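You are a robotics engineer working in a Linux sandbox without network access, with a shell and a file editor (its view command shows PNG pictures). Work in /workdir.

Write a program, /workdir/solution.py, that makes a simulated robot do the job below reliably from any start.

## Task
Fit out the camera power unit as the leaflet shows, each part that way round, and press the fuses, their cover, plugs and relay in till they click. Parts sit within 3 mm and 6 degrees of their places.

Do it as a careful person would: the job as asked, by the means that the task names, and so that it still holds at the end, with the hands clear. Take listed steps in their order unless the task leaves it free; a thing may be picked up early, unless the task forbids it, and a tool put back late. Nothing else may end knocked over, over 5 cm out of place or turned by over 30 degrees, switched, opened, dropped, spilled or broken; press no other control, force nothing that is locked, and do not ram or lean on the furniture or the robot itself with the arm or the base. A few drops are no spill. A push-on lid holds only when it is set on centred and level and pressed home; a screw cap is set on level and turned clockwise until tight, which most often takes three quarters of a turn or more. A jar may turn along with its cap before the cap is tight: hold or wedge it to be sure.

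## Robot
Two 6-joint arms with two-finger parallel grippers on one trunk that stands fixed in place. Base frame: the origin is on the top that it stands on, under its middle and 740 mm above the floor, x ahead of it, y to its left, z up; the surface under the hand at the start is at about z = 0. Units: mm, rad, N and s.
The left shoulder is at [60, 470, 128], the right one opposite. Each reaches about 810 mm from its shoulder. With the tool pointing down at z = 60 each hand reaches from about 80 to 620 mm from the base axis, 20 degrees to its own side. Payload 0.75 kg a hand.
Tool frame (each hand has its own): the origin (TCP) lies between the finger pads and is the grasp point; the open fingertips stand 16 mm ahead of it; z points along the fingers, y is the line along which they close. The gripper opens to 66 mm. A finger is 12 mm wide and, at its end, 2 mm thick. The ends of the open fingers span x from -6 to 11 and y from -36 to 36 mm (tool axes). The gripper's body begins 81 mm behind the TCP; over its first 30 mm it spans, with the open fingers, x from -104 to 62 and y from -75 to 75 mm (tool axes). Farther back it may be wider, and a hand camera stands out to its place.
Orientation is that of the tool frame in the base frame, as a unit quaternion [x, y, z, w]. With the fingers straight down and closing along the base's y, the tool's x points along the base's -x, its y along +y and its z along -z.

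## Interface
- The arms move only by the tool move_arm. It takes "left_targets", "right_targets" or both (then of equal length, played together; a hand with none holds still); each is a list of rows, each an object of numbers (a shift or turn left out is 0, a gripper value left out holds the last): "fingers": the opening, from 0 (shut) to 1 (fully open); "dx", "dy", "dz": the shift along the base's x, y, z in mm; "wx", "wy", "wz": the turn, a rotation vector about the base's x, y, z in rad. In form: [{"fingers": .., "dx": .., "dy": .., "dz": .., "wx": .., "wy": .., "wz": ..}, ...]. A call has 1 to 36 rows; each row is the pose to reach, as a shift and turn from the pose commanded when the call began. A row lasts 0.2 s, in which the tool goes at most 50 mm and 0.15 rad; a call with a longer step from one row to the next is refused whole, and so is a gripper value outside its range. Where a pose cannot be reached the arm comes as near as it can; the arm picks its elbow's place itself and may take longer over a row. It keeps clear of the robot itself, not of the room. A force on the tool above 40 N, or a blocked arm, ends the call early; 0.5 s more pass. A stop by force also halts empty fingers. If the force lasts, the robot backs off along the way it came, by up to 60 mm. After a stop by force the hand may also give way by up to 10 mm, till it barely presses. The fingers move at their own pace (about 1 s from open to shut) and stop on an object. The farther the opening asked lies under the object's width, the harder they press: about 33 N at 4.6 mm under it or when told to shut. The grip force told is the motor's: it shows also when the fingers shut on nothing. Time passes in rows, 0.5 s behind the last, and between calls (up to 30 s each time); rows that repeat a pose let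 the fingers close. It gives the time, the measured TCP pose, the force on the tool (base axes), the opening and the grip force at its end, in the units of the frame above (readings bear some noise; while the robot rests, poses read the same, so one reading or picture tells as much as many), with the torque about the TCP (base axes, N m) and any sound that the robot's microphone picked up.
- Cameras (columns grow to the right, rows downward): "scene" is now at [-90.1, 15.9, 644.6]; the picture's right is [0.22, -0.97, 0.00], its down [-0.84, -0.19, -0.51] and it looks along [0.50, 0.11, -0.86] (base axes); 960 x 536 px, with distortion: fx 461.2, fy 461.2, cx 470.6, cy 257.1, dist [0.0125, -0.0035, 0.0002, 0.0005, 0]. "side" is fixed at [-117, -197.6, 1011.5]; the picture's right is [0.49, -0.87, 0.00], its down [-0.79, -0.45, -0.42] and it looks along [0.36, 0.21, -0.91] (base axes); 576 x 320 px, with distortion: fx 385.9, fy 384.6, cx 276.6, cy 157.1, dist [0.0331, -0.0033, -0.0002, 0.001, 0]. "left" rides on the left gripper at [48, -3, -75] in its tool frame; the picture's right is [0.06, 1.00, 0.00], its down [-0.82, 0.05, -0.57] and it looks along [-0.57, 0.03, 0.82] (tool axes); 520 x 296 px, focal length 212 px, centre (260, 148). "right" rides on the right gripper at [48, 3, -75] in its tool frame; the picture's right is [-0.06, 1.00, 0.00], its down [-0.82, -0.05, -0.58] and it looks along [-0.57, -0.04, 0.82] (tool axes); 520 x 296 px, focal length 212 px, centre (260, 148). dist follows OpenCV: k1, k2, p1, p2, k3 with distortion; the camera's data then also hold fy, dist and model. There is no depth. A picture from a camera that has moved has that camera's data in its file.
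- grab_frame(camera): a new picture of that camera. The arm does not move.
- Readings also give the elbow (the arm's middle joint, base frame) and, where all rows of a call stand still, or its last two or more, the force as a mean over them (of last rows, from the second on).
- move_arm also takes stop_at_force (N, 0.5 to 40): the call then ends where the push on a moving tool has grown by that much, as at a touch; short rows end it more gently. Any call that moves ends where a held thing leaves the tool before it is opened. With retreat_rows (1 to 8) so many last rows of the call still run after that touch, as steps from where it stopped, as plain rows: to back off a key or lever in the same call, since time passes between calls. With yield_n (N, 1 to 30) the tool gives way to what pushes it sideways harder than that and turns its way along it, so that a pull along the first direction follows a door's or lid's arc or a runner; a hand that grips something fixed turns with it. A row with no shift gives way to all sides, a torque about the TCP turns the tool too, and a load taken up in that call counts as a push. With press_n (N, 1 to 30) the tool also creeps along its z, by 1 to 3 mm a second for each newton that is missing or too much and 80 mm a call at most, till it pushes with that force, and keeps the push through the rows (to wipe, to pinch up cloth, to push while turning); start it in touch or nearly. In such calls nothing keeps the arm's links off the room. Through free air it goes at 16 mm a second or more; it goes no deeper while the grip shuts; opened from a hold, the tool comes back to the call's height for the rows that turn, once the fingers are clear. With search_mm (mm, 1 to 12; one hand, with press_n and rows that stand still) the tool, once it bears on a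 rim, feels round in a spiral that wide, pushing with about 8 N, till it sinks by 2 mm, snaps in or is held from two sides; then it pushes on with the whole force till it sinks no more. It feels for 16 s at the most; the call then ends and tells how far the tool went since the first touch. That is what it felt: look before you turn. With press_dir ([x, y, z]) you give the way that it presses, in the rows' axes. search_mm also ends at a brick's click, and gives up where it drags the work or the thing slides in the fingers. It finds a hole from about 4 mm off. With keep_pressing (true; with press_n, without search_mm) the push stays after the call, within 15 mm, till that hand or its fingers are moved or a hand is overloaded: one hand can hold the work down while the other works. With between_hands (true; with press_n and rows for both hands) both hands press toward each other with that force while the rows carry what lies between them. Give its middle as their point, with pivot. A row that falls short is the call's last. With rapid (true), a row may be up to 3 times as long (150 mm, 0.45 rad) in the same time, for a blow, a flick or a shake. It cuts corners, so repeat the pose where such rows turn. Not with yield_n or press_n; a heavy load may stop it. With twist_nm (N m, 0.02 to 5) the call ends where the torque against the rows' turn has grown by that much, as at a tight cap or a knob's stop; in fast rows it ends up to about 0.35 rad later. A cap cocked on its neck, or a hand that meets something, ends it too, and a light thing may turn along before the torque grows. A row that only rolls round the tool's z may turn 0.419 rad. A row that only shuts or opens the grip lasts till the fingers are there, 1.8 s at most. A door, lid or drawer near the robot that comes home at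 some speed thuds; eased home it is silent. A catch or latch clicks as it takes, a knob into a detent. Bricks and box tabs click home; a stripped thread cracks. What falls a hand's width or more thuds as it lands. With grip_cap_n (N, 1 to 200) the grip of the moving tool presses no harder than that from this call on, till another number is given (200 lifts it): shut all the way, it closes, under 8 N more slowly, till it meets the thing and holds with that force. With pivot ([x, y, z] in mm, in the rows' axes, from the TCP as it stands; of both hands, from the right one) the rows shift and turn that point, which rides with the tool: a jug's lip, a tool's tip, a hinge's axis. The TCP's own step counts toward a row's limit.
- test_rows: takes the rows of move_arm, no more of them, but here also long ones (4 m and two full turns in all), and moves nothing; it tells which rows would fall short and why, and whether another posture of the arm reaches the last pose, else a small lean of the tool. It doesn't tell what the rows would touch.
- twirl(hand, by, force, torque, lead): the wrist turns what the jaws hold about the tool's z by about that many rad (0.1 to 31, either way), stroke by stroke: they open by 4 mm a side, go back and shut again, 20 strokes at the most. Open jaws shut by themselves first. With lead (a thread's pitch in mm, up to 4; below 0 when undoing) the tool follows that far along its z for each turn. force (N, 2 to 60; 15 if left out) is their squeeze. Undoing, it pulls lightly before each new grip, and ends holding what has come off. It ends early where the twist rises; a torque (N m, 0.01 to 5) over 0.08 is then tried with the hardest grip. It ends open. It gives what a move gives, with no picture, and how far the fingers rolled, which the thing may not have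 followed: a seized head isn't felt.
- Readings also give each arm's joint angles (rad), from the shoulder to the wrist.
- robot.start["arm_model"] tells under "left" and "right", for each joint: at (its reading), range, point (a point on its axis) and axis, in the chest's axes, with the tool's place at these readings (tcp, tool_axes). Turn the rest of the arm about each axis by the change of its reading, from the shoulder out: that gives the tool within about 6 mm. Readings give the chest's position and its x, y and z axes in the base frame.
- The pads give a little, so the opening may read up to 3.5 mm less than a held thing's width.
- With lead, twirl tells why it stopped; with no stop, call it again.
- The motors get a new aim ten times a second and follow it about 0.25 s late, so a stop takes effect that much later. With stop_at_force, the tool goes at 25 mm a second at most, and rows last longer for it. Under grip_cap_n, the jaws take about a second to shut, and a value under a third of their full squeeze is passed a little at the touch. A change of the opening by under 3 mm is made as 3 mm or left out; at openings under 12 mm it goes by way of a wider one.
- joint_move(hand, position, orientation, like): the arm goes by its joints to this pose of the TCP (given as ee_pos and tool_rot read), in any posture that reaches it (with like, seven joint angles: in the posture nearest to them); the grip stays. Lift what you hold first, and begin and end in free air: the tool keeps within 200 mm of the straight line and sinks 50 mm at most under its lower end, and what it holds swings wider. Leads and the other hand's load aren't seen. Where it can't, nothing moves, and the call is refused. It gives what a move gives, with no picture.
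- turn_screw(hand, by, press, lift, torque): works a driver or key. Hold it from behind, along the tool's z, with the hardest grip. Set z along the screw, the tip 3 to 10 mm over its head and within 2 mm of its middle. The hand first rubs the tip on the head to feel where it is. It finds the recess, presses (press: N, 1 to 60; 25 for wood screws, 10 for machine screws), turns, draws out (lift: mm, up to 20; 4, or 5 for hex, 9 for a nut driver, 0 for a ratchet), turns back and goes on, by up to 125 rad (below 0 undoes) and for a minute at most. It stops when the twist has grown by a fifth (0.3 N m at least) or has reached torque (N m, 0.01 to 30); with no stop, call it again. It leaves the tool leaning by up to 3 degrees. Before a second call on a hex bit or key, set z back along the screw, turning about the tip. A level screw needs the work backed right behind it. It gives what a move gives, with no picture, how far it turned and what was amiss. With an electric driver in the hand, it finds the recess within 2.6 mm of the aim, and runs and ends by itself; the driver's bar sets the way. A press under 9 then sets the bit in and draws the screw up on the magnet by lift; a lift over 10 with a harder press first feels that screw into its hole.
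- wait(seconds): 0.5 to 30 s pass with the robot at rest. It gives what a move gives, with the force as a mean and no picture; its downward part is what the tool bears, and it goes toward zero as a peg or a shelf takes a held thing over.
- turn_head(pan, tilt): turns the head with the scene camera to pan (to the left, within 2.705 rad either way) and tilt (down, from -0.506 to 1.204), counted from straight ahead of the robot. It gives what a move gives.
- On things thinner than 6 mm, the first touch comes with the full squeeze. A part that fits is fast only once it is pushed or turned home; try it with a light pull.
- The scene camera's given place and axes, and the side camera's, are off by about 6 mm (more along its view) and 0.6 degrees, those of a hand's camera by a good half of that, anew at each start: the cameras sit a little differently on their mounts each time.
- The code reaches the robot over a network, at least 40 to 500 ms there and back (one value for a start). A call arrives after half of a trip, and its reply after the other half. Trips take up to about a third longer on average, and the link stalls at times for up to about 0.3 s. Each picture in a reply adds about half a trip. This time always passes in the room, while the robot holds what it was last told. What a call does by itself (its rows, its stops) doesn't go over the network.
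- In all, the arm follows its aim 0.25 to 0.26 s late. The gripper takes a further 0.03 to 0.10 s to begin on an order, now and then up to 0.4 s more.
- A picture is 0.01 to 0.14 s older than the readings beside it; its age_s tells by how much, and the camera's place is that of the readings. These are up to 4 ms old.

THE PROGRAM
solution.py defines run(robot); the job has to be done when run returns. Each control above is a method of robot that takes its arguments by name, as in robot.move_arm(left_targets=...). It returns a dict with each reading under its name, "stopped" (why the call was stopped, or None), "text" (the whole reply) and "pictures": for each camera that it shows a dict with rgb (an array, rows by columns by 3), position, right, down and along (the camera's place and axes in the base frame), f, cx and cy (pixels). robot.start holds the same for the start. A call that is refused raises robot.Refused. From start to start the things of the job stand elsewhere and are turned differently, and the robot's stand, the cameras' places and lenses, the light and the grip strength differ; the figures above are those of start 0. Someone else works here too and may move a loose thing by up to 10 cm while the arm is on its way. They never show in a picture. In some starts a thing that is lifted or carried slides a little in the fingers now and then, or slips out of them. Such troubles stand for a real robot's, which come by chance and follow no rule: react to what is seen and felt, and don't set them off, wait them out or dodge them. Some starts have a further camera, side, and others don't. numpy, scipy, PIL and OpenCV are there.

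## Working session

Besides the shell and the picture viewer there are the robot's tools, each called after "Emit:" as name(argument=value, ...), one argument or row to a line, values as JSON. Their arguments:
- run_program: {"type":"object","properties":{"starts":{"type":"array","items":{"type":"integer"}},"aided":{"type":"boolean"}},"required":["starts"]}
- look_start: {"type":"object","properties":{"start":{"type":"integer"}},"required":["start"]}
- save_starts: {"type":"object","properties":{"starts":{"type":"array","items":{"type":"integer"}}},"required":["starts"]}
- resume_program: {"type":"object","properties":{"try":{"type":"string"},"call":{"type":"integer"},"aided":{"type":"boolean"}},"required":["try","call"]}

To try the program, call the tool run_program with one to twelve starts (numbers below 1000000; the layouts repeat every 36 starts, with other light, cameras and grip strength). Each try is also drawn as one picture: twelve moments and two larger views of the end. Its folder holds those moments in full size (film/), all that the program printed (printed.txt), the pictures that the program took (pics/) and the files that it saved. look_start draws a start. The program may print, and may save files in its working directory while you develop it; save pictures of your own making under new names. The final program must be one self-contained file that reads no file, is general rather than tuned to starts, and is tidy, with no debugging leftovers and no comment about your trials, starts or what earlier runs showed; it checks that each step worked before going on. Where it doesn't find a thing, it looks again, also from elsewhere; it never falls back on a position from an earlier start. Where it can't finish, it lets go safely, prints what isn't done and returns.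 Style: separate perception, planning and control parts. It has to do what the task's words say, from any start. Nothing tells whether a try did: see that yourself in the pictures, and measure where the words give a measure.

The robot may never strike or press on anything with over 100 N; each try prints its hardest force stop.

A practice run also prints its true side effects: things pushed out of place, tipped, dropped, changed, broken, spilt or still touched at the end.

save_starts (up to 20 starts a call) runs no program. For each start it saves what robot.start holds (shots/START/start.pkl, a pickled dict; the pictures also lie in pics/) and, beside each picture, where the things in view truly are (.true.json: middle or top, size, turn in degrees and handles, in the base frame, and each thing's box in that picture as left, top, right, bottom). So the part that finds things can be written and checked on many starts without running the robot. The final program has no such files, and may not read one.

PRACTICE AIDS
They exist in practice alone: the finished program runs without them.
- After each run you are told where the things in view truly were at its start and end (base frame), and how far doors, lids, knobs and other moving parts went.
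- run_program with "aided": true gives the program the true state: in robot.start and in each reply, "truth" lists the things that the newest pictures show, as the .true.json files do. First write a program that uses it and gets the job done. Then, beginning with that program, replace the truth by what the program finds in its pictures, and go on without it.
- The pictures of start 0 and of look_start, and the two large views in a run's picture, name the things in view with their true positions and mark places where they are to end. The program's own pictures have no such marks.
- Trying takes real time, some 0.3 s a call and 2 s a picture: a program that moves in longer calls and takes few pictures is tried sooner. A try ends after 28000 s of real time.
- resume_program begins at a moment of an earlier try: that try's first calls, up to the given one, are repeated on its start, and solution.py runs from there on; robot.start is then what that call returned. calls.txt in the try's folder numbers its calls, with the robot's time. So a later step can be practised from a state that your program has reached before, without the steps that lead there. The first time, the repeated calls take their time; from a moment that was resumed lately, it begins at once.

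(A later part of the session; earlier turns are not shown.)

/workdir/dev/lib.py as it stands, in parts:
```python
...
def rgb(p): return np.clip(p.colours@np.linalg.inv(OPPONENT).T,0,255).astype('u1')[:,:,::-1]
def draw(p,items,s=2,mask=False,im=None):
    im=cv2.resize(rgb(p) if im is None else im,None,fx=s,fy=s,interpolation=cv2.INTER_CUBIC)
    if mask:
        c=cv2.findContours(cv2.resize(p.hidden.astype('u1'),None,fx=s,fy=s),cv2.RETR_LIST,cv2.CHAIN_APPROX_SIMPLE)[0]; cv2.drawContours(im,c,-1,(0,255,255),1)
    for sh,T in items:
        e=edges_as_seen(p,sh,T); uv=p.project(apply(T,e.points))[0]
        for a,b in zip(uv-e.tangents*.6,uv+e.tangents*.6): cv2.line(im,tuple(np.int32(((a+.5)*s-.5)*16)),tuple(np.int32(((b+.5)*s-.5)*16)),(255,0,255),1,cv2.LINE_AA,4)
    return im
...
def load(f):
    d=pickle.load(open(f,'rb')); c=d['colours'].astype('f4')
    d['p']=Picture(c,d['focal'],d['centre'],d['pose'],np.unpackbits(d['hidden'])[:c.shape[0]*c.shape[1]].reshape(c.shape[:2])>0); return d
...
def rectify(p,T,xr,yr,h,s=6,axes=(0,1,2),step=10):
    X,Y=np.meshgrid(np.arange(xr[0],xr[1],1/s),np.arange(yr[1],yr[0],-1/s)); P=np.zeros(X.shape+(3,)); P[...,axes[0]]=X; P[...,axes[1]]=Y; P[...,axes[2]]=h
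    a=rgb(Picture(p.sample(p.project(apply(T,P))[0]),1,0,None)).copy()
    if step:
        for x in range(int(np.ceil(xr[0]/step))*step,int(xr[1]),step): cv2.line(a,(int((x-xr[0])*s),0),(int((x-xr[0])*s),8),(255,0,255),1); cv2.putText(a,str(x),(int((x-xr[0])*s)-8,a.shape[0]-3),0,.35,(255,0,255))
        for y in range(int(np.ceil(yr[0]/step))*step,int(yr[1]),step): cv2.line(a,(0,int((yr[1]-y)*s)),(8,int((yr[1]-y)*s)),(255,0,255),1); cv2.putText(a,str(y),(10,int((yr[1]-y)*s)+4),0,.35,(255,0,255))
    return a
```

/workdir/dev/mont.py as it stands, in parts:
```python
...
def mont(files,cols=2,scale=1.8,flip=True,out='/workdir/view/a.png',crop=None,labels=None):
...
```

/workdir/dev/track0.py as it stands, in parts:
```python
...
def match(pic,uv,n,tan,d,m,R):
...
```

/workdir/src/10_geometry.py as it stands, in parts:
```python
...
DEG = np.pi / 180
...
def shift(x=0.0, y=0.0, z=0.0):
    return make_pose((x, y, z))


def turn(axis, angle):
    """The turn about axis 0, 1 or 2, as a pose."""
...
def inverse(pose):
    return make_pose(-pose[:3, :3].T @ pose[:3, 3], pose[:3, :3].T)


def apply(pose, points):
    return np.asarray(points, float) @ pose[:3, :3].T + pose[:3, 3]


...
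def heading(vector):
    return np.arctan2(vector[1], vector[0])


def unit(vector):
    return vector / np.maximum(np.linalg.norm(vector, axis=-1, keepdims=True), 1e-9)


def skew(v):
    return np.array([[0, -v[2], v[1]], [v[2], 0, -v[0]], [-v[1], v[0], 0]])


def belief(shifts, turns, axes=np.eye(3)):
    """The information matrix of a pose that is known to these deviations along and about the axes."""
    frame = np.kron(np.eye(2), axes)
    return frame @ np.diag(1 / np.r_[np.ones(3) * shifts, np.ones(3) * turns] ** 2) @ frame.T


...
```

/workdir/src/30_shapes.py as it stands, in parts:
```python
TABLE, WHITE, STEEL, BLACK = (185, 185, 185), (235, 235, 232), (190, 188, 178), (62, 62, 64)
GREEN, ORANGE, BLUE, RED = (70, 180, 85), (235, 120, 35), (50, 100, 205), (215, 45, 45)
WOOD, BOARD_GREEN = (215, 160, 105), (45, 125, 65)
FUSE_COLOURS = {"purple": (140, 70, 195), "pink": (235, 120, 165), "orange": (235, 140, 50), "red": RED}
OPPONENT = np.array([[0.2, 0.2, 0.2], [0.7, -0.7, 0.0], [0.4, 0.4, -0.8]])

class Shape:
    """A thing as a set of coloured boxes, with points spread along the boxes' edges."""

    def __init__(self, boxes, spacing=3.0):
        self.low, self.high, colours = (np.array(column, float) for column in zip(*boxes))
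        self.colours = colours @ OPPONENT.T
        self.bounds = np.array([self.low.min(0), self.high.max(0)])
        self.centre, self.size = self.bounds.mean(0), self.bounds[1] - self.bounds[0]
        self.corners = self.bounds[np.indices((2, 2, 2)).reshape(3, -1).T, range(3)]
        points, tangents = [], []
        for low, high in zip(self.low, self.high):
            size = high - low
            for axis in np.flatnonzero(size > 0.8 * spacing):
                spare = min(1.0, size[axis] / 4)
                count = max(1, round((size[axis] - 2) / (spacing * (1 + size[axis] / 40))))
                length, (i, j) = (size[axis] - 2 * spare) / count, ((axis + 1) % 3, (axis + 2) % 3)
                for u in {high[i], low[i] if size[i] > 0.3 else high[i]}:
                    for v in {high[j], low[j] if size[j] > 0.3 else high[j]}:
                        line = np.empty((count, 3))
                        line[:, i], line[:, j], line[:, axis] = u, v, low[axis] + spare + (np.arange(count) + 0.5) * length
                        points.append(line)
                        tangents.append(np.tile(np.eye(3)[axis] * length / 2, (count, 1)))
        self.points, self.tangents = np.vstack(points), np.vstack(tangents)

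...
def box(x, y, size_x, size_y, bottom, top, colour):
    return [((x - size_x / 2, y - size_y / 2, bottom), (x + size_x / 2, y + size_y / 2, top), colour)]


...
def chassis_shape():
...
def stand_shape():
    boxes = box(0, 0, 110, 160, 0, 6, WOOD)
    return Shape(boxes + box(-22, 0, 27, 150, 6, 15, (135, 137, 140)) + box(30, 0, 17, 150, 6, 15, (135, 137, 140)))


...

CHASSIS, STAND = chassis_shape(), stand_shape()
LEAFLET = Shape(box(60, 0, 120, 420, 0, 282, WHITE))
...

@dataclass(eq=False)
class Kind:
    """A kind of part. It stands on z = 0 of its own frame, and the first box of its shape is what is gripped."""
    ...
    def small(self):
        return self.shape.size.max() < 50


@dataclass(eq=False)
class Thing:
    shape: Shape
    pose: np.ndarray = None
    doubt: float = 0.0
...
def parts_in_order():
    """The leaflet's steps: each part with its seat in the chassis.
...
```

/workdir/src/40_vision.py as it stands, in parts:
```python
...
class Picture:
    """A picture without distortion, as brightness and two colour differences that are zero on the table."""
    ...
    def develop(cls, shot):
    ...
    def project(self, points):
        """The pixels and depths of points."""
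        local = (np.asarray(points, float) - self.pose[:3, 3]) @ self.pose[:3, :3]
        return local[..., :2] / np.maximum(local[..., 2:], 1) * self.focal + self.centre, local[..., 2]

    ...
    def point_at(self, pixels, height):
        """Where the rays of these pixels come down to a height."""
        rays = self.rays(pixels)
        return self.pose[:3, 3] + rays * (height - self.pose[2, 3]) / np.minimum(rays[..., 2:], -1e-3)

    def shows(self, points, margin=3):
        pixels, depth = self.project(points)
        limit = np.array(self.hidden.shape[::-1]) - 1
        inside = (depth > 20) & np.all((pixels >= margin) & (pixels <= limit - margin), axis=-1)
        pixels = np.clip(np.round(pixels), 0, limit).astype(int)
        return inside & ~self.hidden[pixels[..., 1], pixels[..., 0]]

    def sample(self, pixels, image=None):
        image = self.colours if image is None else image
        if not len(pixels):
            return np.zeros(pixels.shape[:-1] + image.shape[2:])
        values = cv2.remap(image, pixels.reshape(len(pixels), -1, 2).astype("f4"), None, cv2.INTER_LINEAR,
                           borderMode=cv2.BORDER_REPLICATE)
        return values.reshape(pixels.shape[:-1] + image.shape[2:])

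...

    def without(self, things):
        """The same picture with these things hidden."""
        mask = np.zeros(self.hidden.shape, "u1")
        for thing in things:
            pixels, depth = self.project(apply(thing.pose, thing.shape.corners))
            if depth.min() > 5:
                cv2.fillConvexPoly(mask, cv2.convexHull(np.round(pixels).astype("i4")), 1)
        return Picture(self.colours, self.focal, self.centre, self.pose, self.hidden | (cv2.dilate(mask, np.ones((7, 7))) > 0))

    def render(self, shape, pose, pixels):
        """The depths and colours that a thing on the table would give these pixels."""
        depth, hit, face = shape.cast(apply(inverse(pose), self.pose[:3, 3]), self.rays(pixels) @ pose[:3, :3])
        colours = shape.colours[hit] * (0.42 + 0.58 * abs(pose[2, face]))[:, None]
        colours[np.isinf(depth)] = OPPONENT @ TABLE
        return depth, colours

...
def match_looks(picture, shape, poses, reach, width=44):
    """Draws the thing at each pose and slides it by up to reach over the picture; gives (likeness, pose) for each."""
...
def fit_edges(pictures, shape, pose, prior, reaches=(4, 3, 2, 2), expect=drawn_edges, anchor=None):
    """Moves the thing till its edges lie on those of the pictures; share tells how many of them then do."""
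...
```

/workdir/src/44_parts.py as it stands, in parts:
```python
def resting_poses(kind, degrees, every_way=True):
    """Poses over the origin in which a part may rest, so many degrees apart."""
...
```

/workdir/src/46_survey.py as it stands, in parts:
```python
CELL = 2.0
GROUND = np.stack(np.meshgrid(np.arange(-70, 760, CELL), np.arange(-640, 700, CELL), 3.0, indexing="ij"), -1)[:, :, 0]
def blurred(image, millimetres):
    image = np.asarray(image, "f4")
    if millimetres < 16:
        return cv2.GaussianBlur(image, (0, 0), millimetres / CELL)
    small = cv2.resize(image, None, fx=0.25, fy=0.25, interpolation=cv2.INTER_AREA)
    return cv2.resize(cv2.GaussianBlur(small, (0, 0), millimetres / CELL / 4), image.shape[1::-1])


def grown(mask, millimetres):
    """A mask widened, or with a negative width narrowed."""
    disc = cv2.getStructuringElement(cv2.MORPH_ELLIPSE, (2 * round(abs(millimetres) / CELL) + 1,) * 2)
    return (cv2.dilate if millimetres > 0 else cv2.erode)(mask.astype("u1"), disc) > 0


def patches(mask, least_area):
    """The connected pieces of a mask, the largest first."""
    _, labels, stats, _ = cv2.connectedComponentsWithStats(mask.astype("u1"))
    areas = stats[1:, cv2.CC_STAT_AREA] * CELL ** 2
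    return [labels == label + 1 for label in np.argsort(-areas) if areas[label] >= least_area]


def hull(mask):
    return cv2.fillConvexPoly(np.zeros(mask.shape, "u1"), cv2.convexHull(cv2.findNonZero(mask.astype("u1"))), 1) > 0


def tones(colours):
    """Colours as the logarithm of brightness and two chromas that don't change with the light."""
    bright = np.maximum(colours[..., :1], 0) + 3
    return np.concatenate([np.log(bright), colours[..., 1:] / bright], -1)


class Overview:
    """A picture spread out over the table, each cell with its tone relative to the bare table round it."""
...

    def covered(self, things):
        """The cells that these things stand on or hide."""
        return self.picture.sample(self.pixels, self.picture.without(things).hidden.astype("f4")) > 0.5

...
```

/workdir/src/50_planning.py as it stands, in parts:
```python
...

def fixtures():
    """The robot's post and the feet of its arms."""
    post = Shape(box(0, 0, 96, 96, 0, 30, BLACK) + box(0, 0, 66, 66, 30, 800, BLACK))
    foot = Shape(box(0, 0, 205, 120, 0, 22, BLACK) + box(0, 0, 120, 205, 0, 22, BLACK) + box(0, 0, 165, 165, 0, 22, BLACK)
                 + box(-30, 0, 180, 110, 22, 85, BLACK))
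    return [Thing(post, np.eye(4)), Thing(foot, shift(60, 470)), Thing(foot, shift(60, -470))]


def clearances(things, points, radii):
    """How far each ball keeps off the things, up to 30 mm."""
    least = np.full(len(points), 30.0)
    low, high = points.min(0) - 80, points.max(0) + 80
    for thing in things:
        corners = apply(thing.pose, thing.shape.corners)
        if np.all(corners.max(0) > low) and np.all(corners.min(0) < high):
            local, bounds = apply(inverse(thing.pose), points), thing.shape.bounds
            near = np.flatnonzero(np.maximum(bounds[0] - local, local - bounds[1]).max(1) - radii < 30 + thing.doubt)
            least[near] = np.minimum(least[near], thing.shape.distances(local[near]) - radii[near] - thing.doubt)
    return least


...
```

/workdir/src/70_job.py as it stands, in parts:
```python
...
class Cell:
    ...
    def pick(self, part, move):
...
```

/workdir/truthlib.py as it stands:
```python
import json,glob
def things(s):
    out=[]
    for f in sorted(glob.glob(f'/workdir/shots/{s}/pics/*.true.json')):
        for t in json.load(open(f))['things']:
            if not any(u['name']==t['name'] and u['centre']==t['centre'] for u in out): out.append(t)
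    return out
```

View /workdir/view/a.png

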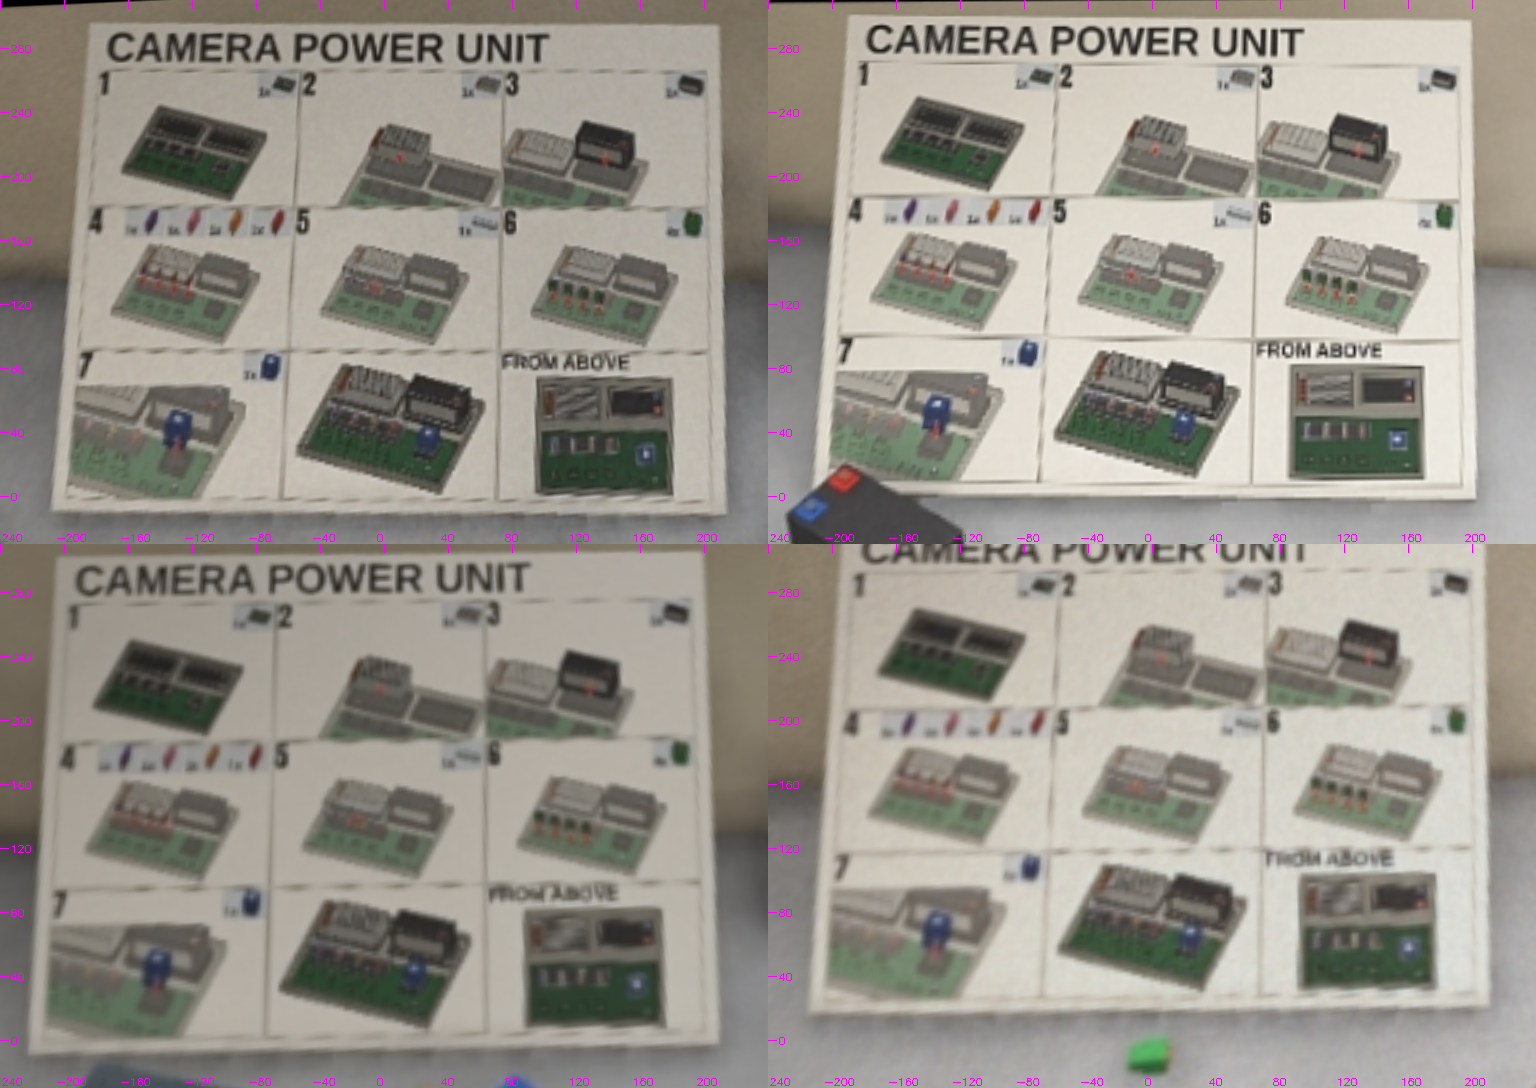

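```bash
cd /workdir && python3 - <<'E'
import re
s=open('src/30_shapes.py').read()
a=s.index('CHASSIS, STAND = chassis_shape()'); b=s.index('@dataclass(eq=False)\nclass Kind')
s=s[:a]+'''def leaflet_shape():
    """The sheet with its title and its nine pictures; it stands upright here and faces -x."""
    boxes = box(30, 0, 60, 420, 0, 297, PAPER) + box(0, 36, 0.2, 295, 272, 290, (150, 150, 150))
    for row, column in np.ndindex(3, 3):
        colour = (120, 130, 120) if (row, column) in ((0, 0), (2, 1), (2, 2)) else (200, 205, 195)
        boxes += box(0, 136 - 136 * column, 0.2, 80, 192 - 87 * row, 240 - 87 * row + 12 * (row == 2), colour)
    return Shape(boxes)


CHASSIS, STAND, LEAFLET = chassis_shape(), stand_shape(), leaflet_shape()
LEAFLET_LEAN = turn(1, 27 * DEG)


'''+s[b:]
s=s.replace('WOOD, BOARD_GREEN = (215, 160, 105), (45, 125, 65)','WOOD, BOARD_GREEN, PAPER = (215, 160, 105), (45, 125, 65), (320, 316, 300)')
open('src/30_shapes.py','w').write(s)
s=open('src/40_vision.py').read()
a=s.index('    def without(self, things):'); b=s.index('    def render(')
s=s[:a]+'''    def mask_of(self, things, margin=3):
        """The pixels that the things fill; a thing of few boxes goes by each box, any other by its bounds."""
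        mask = np.zeros(self.hidden.shape, "u1")
        for thing in things:
            shape = thing.shape
            for bounds in np.stack([shape.low, shape.high], 1) if len(shape.low) < 7 else [shape.bounds]:
                pixels, depth = self.project(apply(thing.pose, corners_of(bounds)))
                if depth.min() > 5:
                    cv2.fillConvexPoly(mask, cv2.convexHull(np.round(pixels).astype("i4")), 1)
        return cv2.dilate(mask, np.ones((2 * margin + 1,) * 2)) > 0

    def without(self, things):
        """The same picture with these things hidden."""
        return Picture(self.colours, self.focal, self.centre, self.pose, self.hidden | self.mask_of(things))

'''+s[b:]
open('src/40_vision.py','w').write(s)
s=open('src/30_shapes.py').read()
s=s.replace("self.corners = self.bounds[np.indices((2, 2, 2)).reshape(3, -1).T, range(3)]","self.corners = corners_of(self.bounds)")
s=s.replace("class Shape:",'''def corners_of(bounds):
    return bounds[np.indices((2, 2, 2)).reshape(3, -1).T, range(3)]


class Shape:''')
open('src/30_shapes.py','w').write(s)
E
cat > dev/s6.py <<'E'
from lib import *
from truthlib import things as TT
ims=[]
for s in range(12):
    p=Picture.develop(pickle.load(open(f'runs/008_start{s}/scene.pkl','rb')))
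    T=shift(520,130); t0=time.time()
    for reach,width,span in ((200,70,0),(30,130,9),(10,200,3)):
        sc,T=max(match_looks(p,LEAFLET,[T@turn(2,y*DEG)@LEAFLET_LEAN for y in np.unique(np.linspace(-span,span,7))],reach,width),key=lambda m:m[0]); T=T@inverse(LEAFLET_LEAN)
    t=[(t['centre'][0]-96,t['centre'][1],t['yaw']+90) for t in TT(s) if t['name']=='leaflet']
    print(s,'%.2f %.1f'%(sc,time.time()-t0),T[:3,3].round(),round(heading(T[:,0])/DEG,1),t)
    ims.append(rectify(p,T@LEAFLET_LEAN@turn(2,np.pi),(-240,240),(-30,310),0,1,(1,2,0),40))
mont(ims[:8],4,1,False)
E
python3 dev/s6.py
```

```text
0 0.60 0.5 [498. 185.  -0.] 3.0 [(498.0, 185.0, 5.0)]
1 0.62 0.6 [555.  93.  -0.] -2.0 []
2 0.61 0.5 [505. 168.  -0.] 3.0 []
3 0.60 0.6 [554. 188.  -0.] -2.0 [(521.0, 177.0, -1.0)]
4 0.61 0.6 [469. 143.  -0.] -2.0 [(481.0, 146.0, 0.0)]
5 0.62 0.6 [502. 194.  -0.] 0.0 []
6 0.63 0.6 [558. 109.  -0.] -3.0 []
7 0.62 0.6 [559.  97.  -0.] -2.0 []
8 0.62 0.6 [571. 102.  -0.] -3.0 []
9 0.62 0.6 [534. 112.  -0.] -1.0 [(535.0, 93.0, 1.0)]
10 0.63 0.5 [540. 109.  -0.] -2.0 [(541.0, 100.0, 0.0)]
11 0.61 0.6 [504.  98.  -0.] -3.0 [(517.0, 93.0, -2.0)]
```

View /workdir/view/a.png

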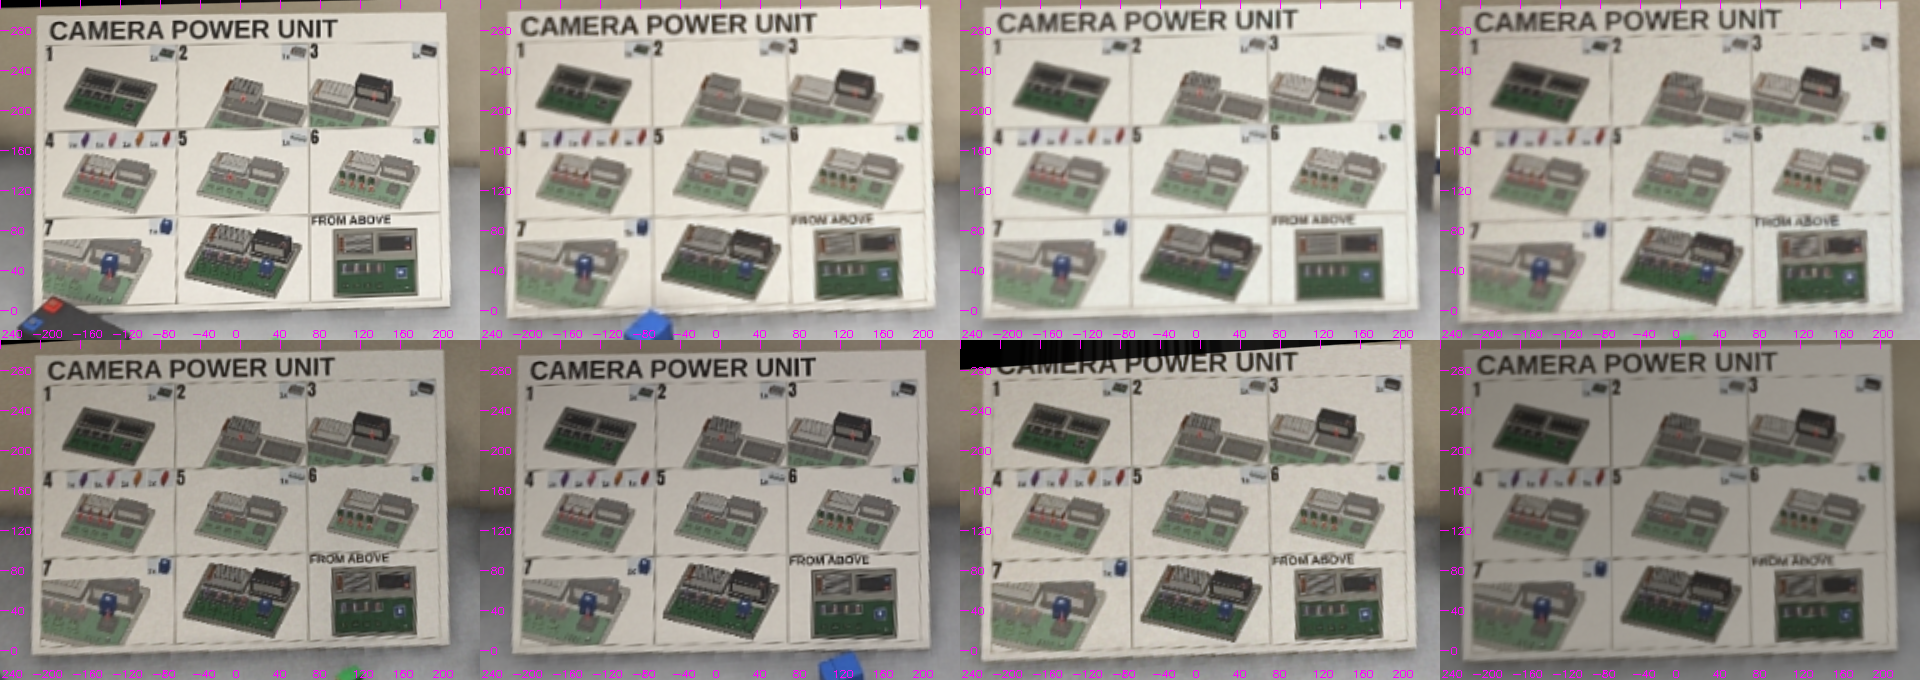

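```bash
cd /workdir && python3 - <<'E'
s=open('src/46_survey.py').read()
a=s.index('    def covered(self, things):')
s=s[:a]+'''    def covered(self, things, margin=3):
        """The cells that these things stand on or hide."""
        return self.picture.sample(self.pixels, self.picture.mask_of(things, margin).astype("f4")) > 0.5

    def coloured(self, colour, spread=0.22):
        """How much each cell has of a colour, about 1 at the most; a grey goes by darkness alone."""
        wanted = tones(OPPONENT @ colour)
        strength, chroma = np.linalg.norm(wanted[1:]), np.linalg.norm(self.tone[..., 1:], axis=2)
        dark = np.clip(-self.tone[..., 0] / 0.7, 0, 1) * self.seen
        if strength < 0.1:
            return dark ** 2 * (chroma < 0.12)
        off = np.arccos(np.clip(self.tone[..., 1:] @ wanted[1:] / (strength * chroma + 1e-6), -1, 1))
        amount = np.exp(-0.5 * (off / spread) ** 2) * np.minimum(chroma / strength, strength / (chroma + 1e-6)) * self.seen
        return amount if strength > 0.4 else amount * np.minimum(2 * dark, 1)

    def seeds(self, kind, allowed, count):
        """The places that stand out most by the colour of a kind of part, long stripes aside."""
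        size = kind.shape.high[kind.marker] - kind.shape.low[kind.marker]
        amount, length = blurred(self.coloured(kind.colour), 2.0), int((1.3 * size.max() + 25) / CELL)
        amount -= np.maximum(*(cv2.morphologyEx(amount, cv2.MORPH_OPEN, np.ones(line)) for line in ((1, length), (length, 1))))
        score = blurred(amount * allowed, np.median(size) / 3.5)
        for _ in range(count):
            cell = np.unravel_index(score.argmax(), score.shape)
            if score[cell] < 0.025:
                break
            yield self.picture.point_at(self.pixels[cell], size.min() / 2 if kind.small else kind.shape.centre[2])
            score[np.linalg.norm(GROUND - GROUND[cell], axis=2) < 0.6 * size.max() + 5] = 0


def colour_match(picture, kind, pose):
    """How well the colour of what lies at this pose suits the kind, from 0 to 1."""
    low, high = kind.shape.low[kind.marker], kind.shape.high[kind.marker]
    pixels = picture.project(apply(pose, low + (high - low) * (np.indices((5, 5, 5)).reshape(3, -1).T + 0.7) / 5.4))[0]
    drawn = picture.render(kind.shape, pose, pixels)[1]
    own = np.linalg.norm(tones(drawn)[:, 1:] - tones(OPPONENT @ kind.colour)[1:], axis=1) < 0.15
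    seen, wanted = tones(picture.sample(pixels[own | ~own.any()]))[:, 1:], tones(OPPONENT @ kind.colour)[1:]
    seen, strength = np.median(seen, axis=0), np.linalg.norm(wanted)
    along = seen @ unit(wanted)
    misses = (along - 0.7 * strength) / (0.25 * strength + 0.08), np.linalg.norm(seen - along * unit(wanted)) / (0.2 * along + 0.06)
    return float(np.exp(-0.5 * np.sum(np.square(misses))))


def spot_parts(overview, kind, allowed, count):
    """Where parts of a kind seem to be: (score, pose), the likeliest first."""
    found, marker = [], (kind.shape.low[kind.marker] + kind.shape.high[kind.marker]) / 2
    for seed in overview.seeds(kind, allowed, count):
        poses = [shift(*(seed - apply(pose, marker))[:2]) @ pose for pose in resting_poses(kind, 20 if kind.small else 8, False)]
        score, pose = max(match_looks(overview.picture, kind.shape, poses, 7 if kind.small else 25), key=lambda match: match[0])
        found.append((score * colour_match(overview.picture, kind, pose) ** 0.4, pose))
    return sorted(found, key=lambda match: -match[0])


LEVEL = belief([8, 8, 0.05], [1e-4, 1e-4, 0.1])


def find_flat(picture, shape, places, degrees, reach):
    """The pose of a thing that stands level near one of the places, or None."""
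    options = [option for place in places for option in
               match_looks(picture, shape, [shift(*place[:2]) @ turn(2, yaw * DEG) for yaw in degrees], reach)]
    score, pose = max(options, key=lambda option: option[0], default=(0.0, None))
    return fit_edges([picture], shape, pose, LEVEL, (5, 4, 3, 2, 2)).pose if score > 0.45 else None


def find_chassis(overview):
    boards = patches(grown(overview.coloured(BOARD_GREEN, 0.3) > 0.3, 4), 6000)
    return find_flat(overview.picture, CHASSIS, [GROUND[board].mean(0) for board in boards[:2]], range(0, 360, 6), 75)


def camera_step(picture, seen, true):
    """How far a fixed camera is off its given place, from a picture that shows the chassis at `seen`."""
    lever = np.eye(6)
    lever[:3, 3:] = skew(true[:3, 3] - picture.pose[:3, 3])
    fit = fit_edges([picture], CHASSIS, seen, lever.T @ belief(6, 0.008) @ lever, (3, 2, 2, 2), anchor=true)
    return true @ inverse(fit.pose)


def find_boards(overview):
    """The fuse stand, if it is in sight, and the other wooden boards with what they carry."""
    wood = grown(grown(overview.coloured(WOOD, 0.16) > 0.5, -2), 2) & (GROUND[..., 0] < 520) & (GROUND[..., 1] < 400)
    boards = [hull(grown(grown(board, -10), 10)) for board in patches(grown(grown(wood, 16), -16), 6000)]
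    stand = find_flat(overview.picture, STAND, [GROUND[board].mean(0) for board in boards], range(-12, 13, 4), 25)
    things = [] if stand is None else [Thing(STAND, stand, 4.0)]
    for board in boards:
        middle, size, degrees = cv2.minAreaRect(overview.picture.point_at(overview.pixels[board], 8.0)[:, :2].astype("f4"))
        if stand is None or np.linalg.norm(middle - stand[:2, 3]) > 70:
            shape = Shape(box(0, 0, *size, 0, 8, WOOD) + box(0, 0, size[0] - 22, size[1] - 22, 8, 32, WOOD))
            things.append(Thing(shape, shift(*middle) @ turn(2, degrees * DEG), 4.0))
    return things


def find_leaflet(picture):
    pose = shift(520, 130)
    for reach, width, span in ((220, 70, 0), (30, 130, 9), (10, 200, 3)):
        poses = [pose @ turn(2, yaw * DEG) @ LEAFLET_LEAN for yaw in np.unique(np.linspace(-span, span, 7))]
        score, leaning = max(match_looks(picture, LEAFLET, poses, reach, width), key=lambda match: match[0])
        pose = leaning @ inverse(LEAFLET_LEAN)
    return [Thing(LEAFLET, leaning, 8.0)] if score > 0.4 else []


def find_wall(overview):
    """The wall on the left, where the grey top ends in a warm colour."""
    rows = abs(GROUND[:, 0, 0] - 400) < 200
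    warm = (np.median(overview.tone[rows, :, 2], axis=0) > 0.08) & (GROUND[0, :, 1] > 480)
    return [Thing(Shape(box(300, 50, 1500, 100, 0, 900, WOOD)), shift(0, GROUND[0, warm.argmax(), 1]), 8.0)] if warm.any() else []


def find_clutter(overview, known):
    """All else on the table, in strips: what reaches to the far rim stands tall and leans away, the rest lies low."""
    other = grown(grown(overview.seen & ~overview.bare & ~overview.covered(known, 5), -7), 7)
    things = []
    for patch in patches(grown(grown(other, 14), -14), 900):
        boxes, tall = [], patch[-5].any()
        for column in range(0, patch.shape[1], 10):
            near, far = (pick(GROUND[patch[:, column:column + 10].any(1), 0, 0], default=None) for pick in (min, max))
            if near is not None:
                y = GROUND[0, column, 1] + 4.5 * CELL
                boxes += box((near + far) / 2, y, far - near + CELL, 10 * CELL, 0, 90 if tall else 55, BLACK)
                boxes += box(near + 120, y, 120, 10 * CELL, 90, 270, BLACK) * bool(tall)
        things.append(Thing(Shape(boxes, 50), np.eye(4), 4.0))
    return things
'''
open('src/46_survey.py','w').write(s)
s=open('src/30_shapes.py').read()
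s=s.replace('''        return self.shape.size.max() < 50
''','''        return self.shape.size.max() < 50

    @property
    def colour(self):
        """The colour by which it is spotted: that of its marker box."""
        return np.linalg.solve(OPPONENT, self.shape.colours[self.marker])
''')
s=s.replace("192 - 87 * row, 240 - 87 * row + 12 * (row == 2), colour)","188 - 90 * row, 238 - 84 * row + 8 * (row == 2), colour)")
open('src/30_shapes.py','w').write(s)
s=open('src/50_planning.py').read()
a=s.index('def fixtures():'); b=s.index('def clearances(')
s=s[:a]+'''def fixtures():
    """The robot's post and the feet of its arms."""
    post = Shape(box(0, 0, 92, 92, 0, 12, BLACK) + box(0, 0, 70, 70, 12, 60, BLACK) + box(0, 0, 56, 56, 60, 500, BLACK))
    foot = Shape(box(0, 0, 205, 100, 0, 22, BLACK) + box(0, 0, 100, 205, 0, 22, BLACK) + box(0, 0, 160, 160, 0, 22, BLACK)
                 + box(-30, 0, 180, 110, 22, 85, BLACK))
    return [Thing(post, np.eye(4), 3.0), Thing(foot, shift(60, 470), 3.0), Thing(foot, shift(60, -470), 3.0)]


'''+s[b:]
open('src/50_planning.py','w').write(s)
E
cat > dev/s2.py <<'E'
from lib import *
from truthlib import things as TT
NM={'supply':'supply module','battery':'backup battery','plug':'output plug','relay':'blue relay'}
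ims=[];lab=[]
for s in map(int,sys.argv[1:]):
    t0=time.time(); p=Picture.develop(pickle.load(open(f'runs/008_start{s}/scene.pkl','rb'))); ov=Overview(p.without(fixtures())); T=TT(s)
    ch=find_chassis(ov); true=shift(round((ch[0,3]-13)/50)*50+13,round(ch[1,3]/50)*50)
    p.pose=camera_step(ov.picture,ch,true)@p.pose; ov=Overview(p.without(fixtures()))
    known=[Thing(CHASSIS,true)]+find_boards(ov)+find_leaflet(p)+find_wall(ov); t1=time.time()
    allowed=~ov.covered([k for k in known if k.shape is not STAND],1); out=[]; errs=[]
    im=rgb(Picture(p.sample(ov.pixels),1,0,None)).copy()
    for k in dict.fromkeys(q.kind for q in parts_in_order()):
        n=4 if k.name=='plug' else 1
        F=spot_parts(ov,k,allowed,n+2); tr=[t['centre'] for t in T if t['name']==NM.get(k.name,k.name)]
        d=[min([np.linalg.norm((apply(P,k.shape.centre)-c)[:2]) for c in tr]+[99]) for sc,P in F]; errs+=[round(x) for x in d[:n] if x<22]
        out.append(k.name[:4]+':'+','.join('%d%s'%(sc*100,'?' if not tr else '*' if x<22 else '') for (sc,P),x in zip(F,d)))
        known+=[Thing(k.shape,P) for sc,P in F[:n]]
    cl=find_clutter(ov,known)
    for t in known+cl+fixtures():
        for l,h in (zip(t.shape.low,t.shape.high) if t in cl or len(t.shape.low)<7 else [t.shape.bounds]):
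            c=apply(t.pose,corners_of(np.array([l,h]))); cv2.polylines(im,[cv2.convexHull(((c[:,:2]-GROUND[0,0,:2])/CELL)[:,::-1].round().astype('i4'))],True,(0,0,255) if t in cl else (255,0,0))
    lf=[t.pose for t in known if t.shape is LEAFLET][0]
    print(s,'%.1f %.1f'%(t1-t0,time.time()-t1),*out,errs,[(lf[:2,3]-[t['centre'][0]-96,t['centre'][1]]).round().tolist()+[round(heading(lf[:,1])/DEG-t['yaw']-180)] for t in T if t['name']=='leaflet'])
    ims.append(im[::-1,::-1].copy()); lab.append(str(s))
mont(ims[:6],3,1,False,labels=lab[:6])
E
python3 dev/s2.py 0 1 2 5 9 11 3 4 6 7 8 10
```

```text
0 2.2 4.4 supp:63*,57*,18 batt:88*,75*,41 purp:91*,42*,30* pink:13,13,10 oran:62,62,42 red :72,14*,11 fuse:71*,56*,28 plug:95*,92*,92*,90*,84*,84* rela:19,17,15 [1, 3, 2, 6, 1, 0, 0, 2] [[14.0, -2.0, -2]]
1 2.1 4.0 supp:72*,33,31 batt:43,29,25 purp:83*,61*,30* pink:46*,43*,24 oran:75*,73,60 red :82*,36,13 fuse:78*,56,33 plug:95*,94*,92*,89*,88*,36* rela:93*,80*,40* [3, 2, 8, 7, 1, 3, 1, 1, 1, 3, 0] []
2 2.2 4.1 supp:44,43,42 batt:67*,22,22 purp: pink:49*,37,26 oran:66,63,62 red :76*,53,40 fuse:79*,59,34 plug:93*,93*,86*,85*,78*,75* rela:20,17,16 [1, 2, 1, 3, 0, 1, 1, 0] []
5 2.2 4.3 supp:43,43,42 batt:84*,82*,26 purp: pink:12,12,7 oran:67,67,66 red :90*,68,46 fuse:51,27,24 plug:93*,93*,93*,93*,91*,86* rela:88*,67*,15 [1, 0, 1, 1, 0, 0, 2] []
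9 2.2 4.2 supp:70*,19,18 batt:86*,73*,27 purp:86*,48*,39* pink:74*,40*,10 oran:88*,68,64 red :91*,84*,68 fuse:67*,64*,28 plug:94*,93*,92*,88*,87*,86* rela:92*,84*,46* [1, 1, 1, 1, 0, 2, 7, 0, 1, 1, 0, 1] [[13.0, -1.0, -1]]
11 2.1 3.9 supp:49*,17,14 batt:87*,42,29 purp: pink:75*,57*,13 oran:47,46,46 red :86*,58*,40 fuse:69*,58*,28 plug:94*,92*,89*,88*,85*,79* rela:93*,59*,36* [1, 1, 6, 1, 3, 1, 1, 1, 1, 1] [[13.0, 5.0, -1]]
3 2.1 4.2 supp:63*,32,29 batt:82*,61*,21 purp: pink:58*,58*,15 oran:58,55,52 red :63,58,11 fuse:76*,64*,45 plug:93*,93*,92*,90*,90*,80* rela:38*,19,17 [3, 2, 1, 6, 0, 1, 1, 2, 12] [[16.0, 5.0, -2]]
4 2.2 4.3 supp:79*,43,40 batt:85*,44,13 purp: pink:82*,63*,9 oran:88*,64,63 red :91*,51,27 fuse:68*,59*,27 plug:94*,93*,90*,90*,88*,82* rela:86*,65*,16 [1, 1, 6, 1, 1, 4, 1, 1, 1, 1, 0] [[14.0, 5.0, -2]]
6 2.2 4.3 supp:75,47,47 batt:46,30,29 purp: pink:76,48,17 oran:88,72,66 red :59,43,30 fuse:49,47,26 plug:92,88,88,84,84,81 rela:87,16,15 [] []
7 2.1 4.1 supp:60*,35,32 batt:84*,84*,40 purp: pink:16,15,8 oran:81*,57,55 red :92*,89*,69 fuse:74*,56*,21 plug:94*,94*,94*,88*,85*,61* rela:93*,56*,16 [2, 2, 1, 1, 1, 1, 1, 1, 0, 1] []
8 2.2 4.2 supp:75*,74*,24 batt:87*,84*,42 purp: pink:80*,54*,13 oran:90*,69,69 red :67,36,10 fuse:60*,54*,26 plug:94*,93*,93*,91*,91*,86* rela:90*,87*,17 [1, 1, 6, 1, 14, 1, 1, 1, 1, 1] []
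10 2.1 4.3 supp:82*,81*,24 batt:91*,40,25 purp:86*,52*,35* pink:15,15,14 oran:85*,65,60 red :76,39,36 fuse:63*,62*,28 plug:95*,94*,94*,93*,87*,85* rela:93*,75*,16 [3, 1, 1, 1, 6, 3, 2, 2, 0, 1] [[15.0, 4.0, -2]]
```

View /workdir/view/a.png

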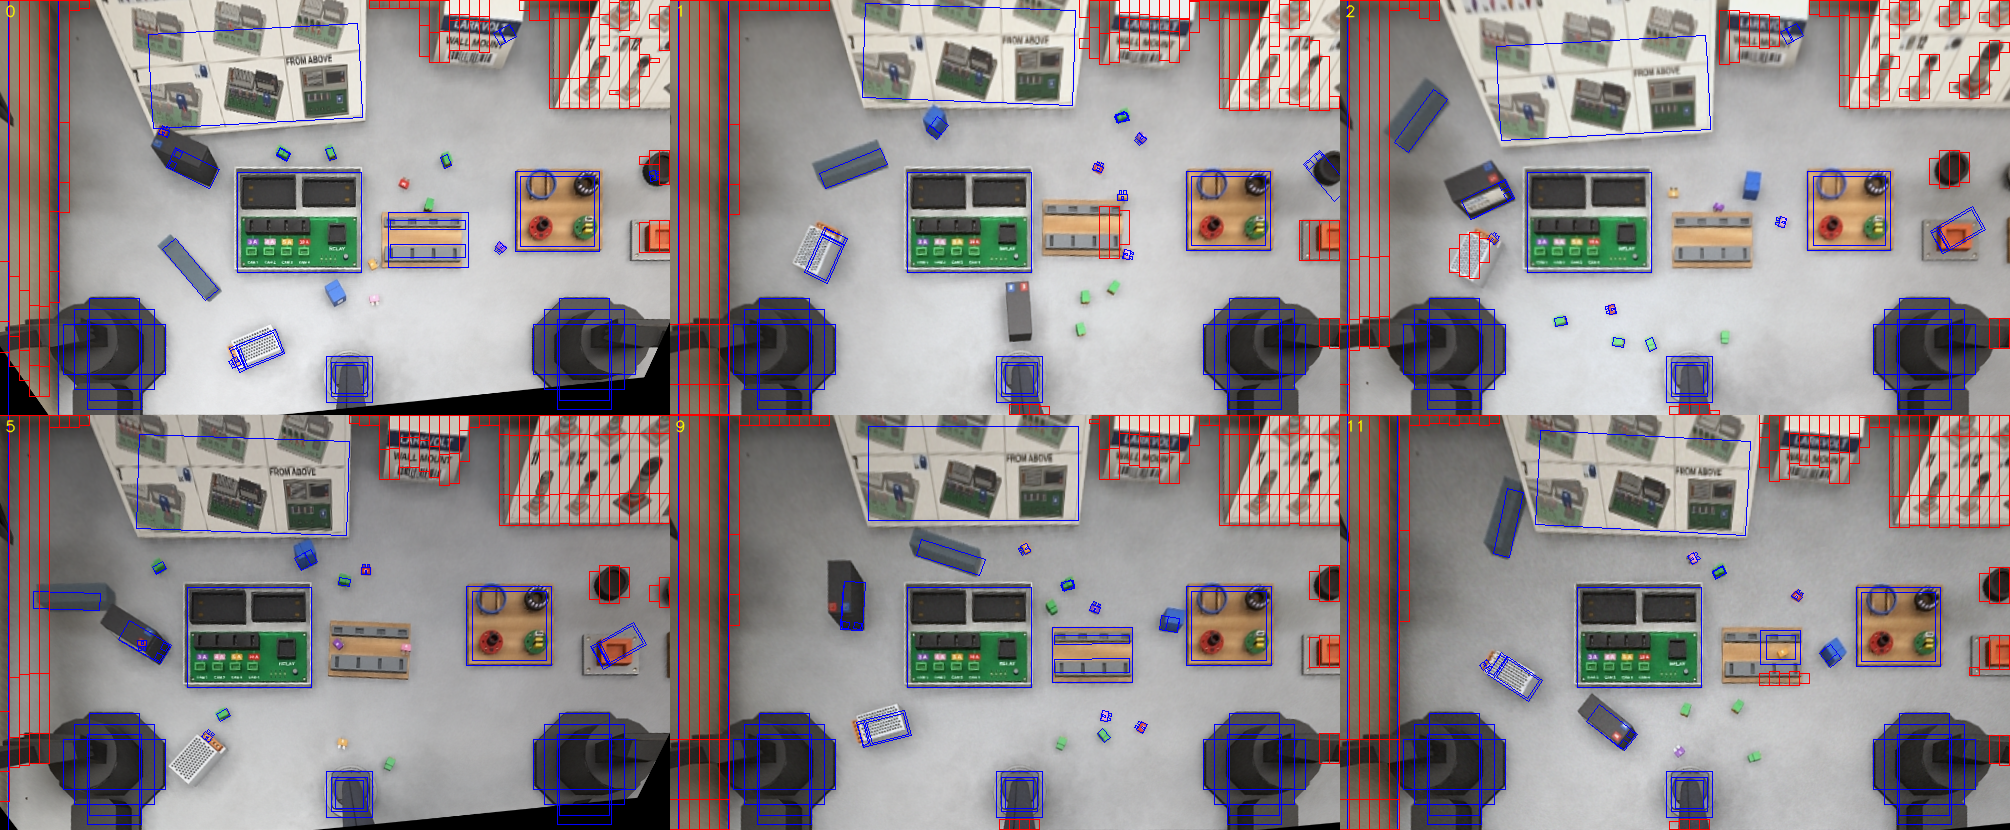

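```bash
cd /workdir && cat > dev/s7.py <<'E'
from lib import *
s=int(sys.argv[1]); p=Picture.develop(pickle.load(open(f'runs/008_start{s}/scene.pkl','rb'))); ov=Overview(p.without(fixtures()))
ims=[rgb(Picture(p.sample(ov.pixels),1,0,None))[::-1,::-1].copy()]; lab=['']
for k in dict.fromkeys(q.kind for q in parts_in_order()):
    if k.name in sys.argv[2].split(','): ims.append(cv2.cvtColor((np.clip(ov.coloured(k.colour),0,1)*255).astype('u1')[::-1,::-1].copy(),8)); lab.append(k.name)
ims.append(cv2.cvtColor((np.clip(ov.coloured(WOOD,.16),0,1)*255).astype('u1')[::-1,::-1].copy(),8)); lab.append('wood')
mont(ims,3,1,False,labels=lab)
E
python3 dev/s7.py 2 "supply,purple fuse,relay,plug"
```

```text
(no output)
```

View /workdir/view/a.png

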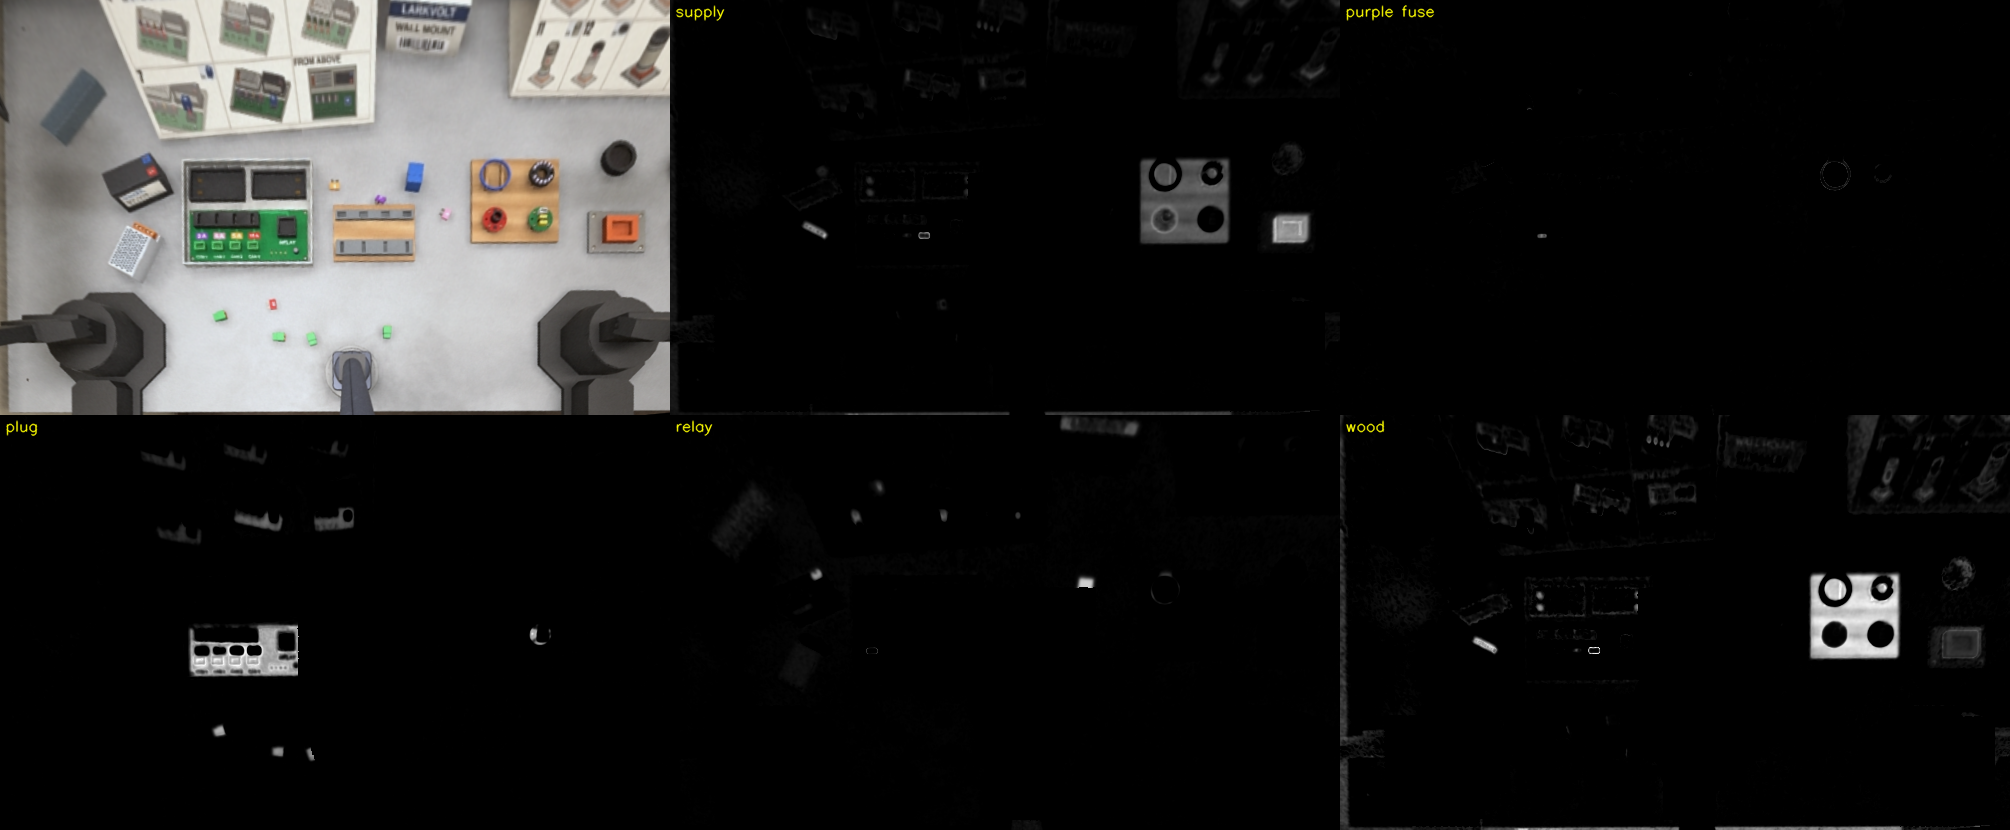

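```bash
cd /workdir && cat > dev/s8.py <<'E'
from lib import *
ims=[];lab=[]
for f in sorted(glob.glob('runs/01[3-8]*/keep/*.pkl')):
    if 'state' in f: continue
    d=load(f) 
    if 'p' not in d: continue
    p=d['p']
    if p.shows(np.array([[0,0,0],[0,0,60.]]),15).all(): ims.append((abs(p.pose[1,3])/ (abs(p.pose[0,3])+50),f))
ims.sort(reverse=True); print(len(ims)); out=[]
for _,f in ims[:4]:
    p=load(f)['p']; print(f,p.pose[:3,3]); im=draw(p,[],1.5)
    for t in fixtures()[:1]:
        for l,h in zip(t.shape.low,t.shape.high):
            c=p.project(corners_of(np.array([l,np.minimum(h,150)])))[0]*1.5; cv2.polylines(im,[cv2.convexHull(c.round().astype('i4'))],True,(255,0,255))
    out.append(im[::-1,::-1].copy())
out+=[cv2.resize(cv2.imread(f),None,fx=1.3,fy=1.3) for f in sorted(glob.glob('shots/*/pics/*side.png'))[1:3]]
mont(out,2,1,False)
E
python3 dev/s8.py
```

```text
16
runs/013_start0/keep/011_look_supply.pkl [194.1  273.75 209.97]
runs/015_start3/keep/083_look_plug.pkl [236.85 188.65 143.79]
runs/015_start4/keep/006_cal_left.pkl [478.61 155.75 147.63]
runs/014_start0/keep/007_cal_left.pkl [479.41 105.78 109.08]
```

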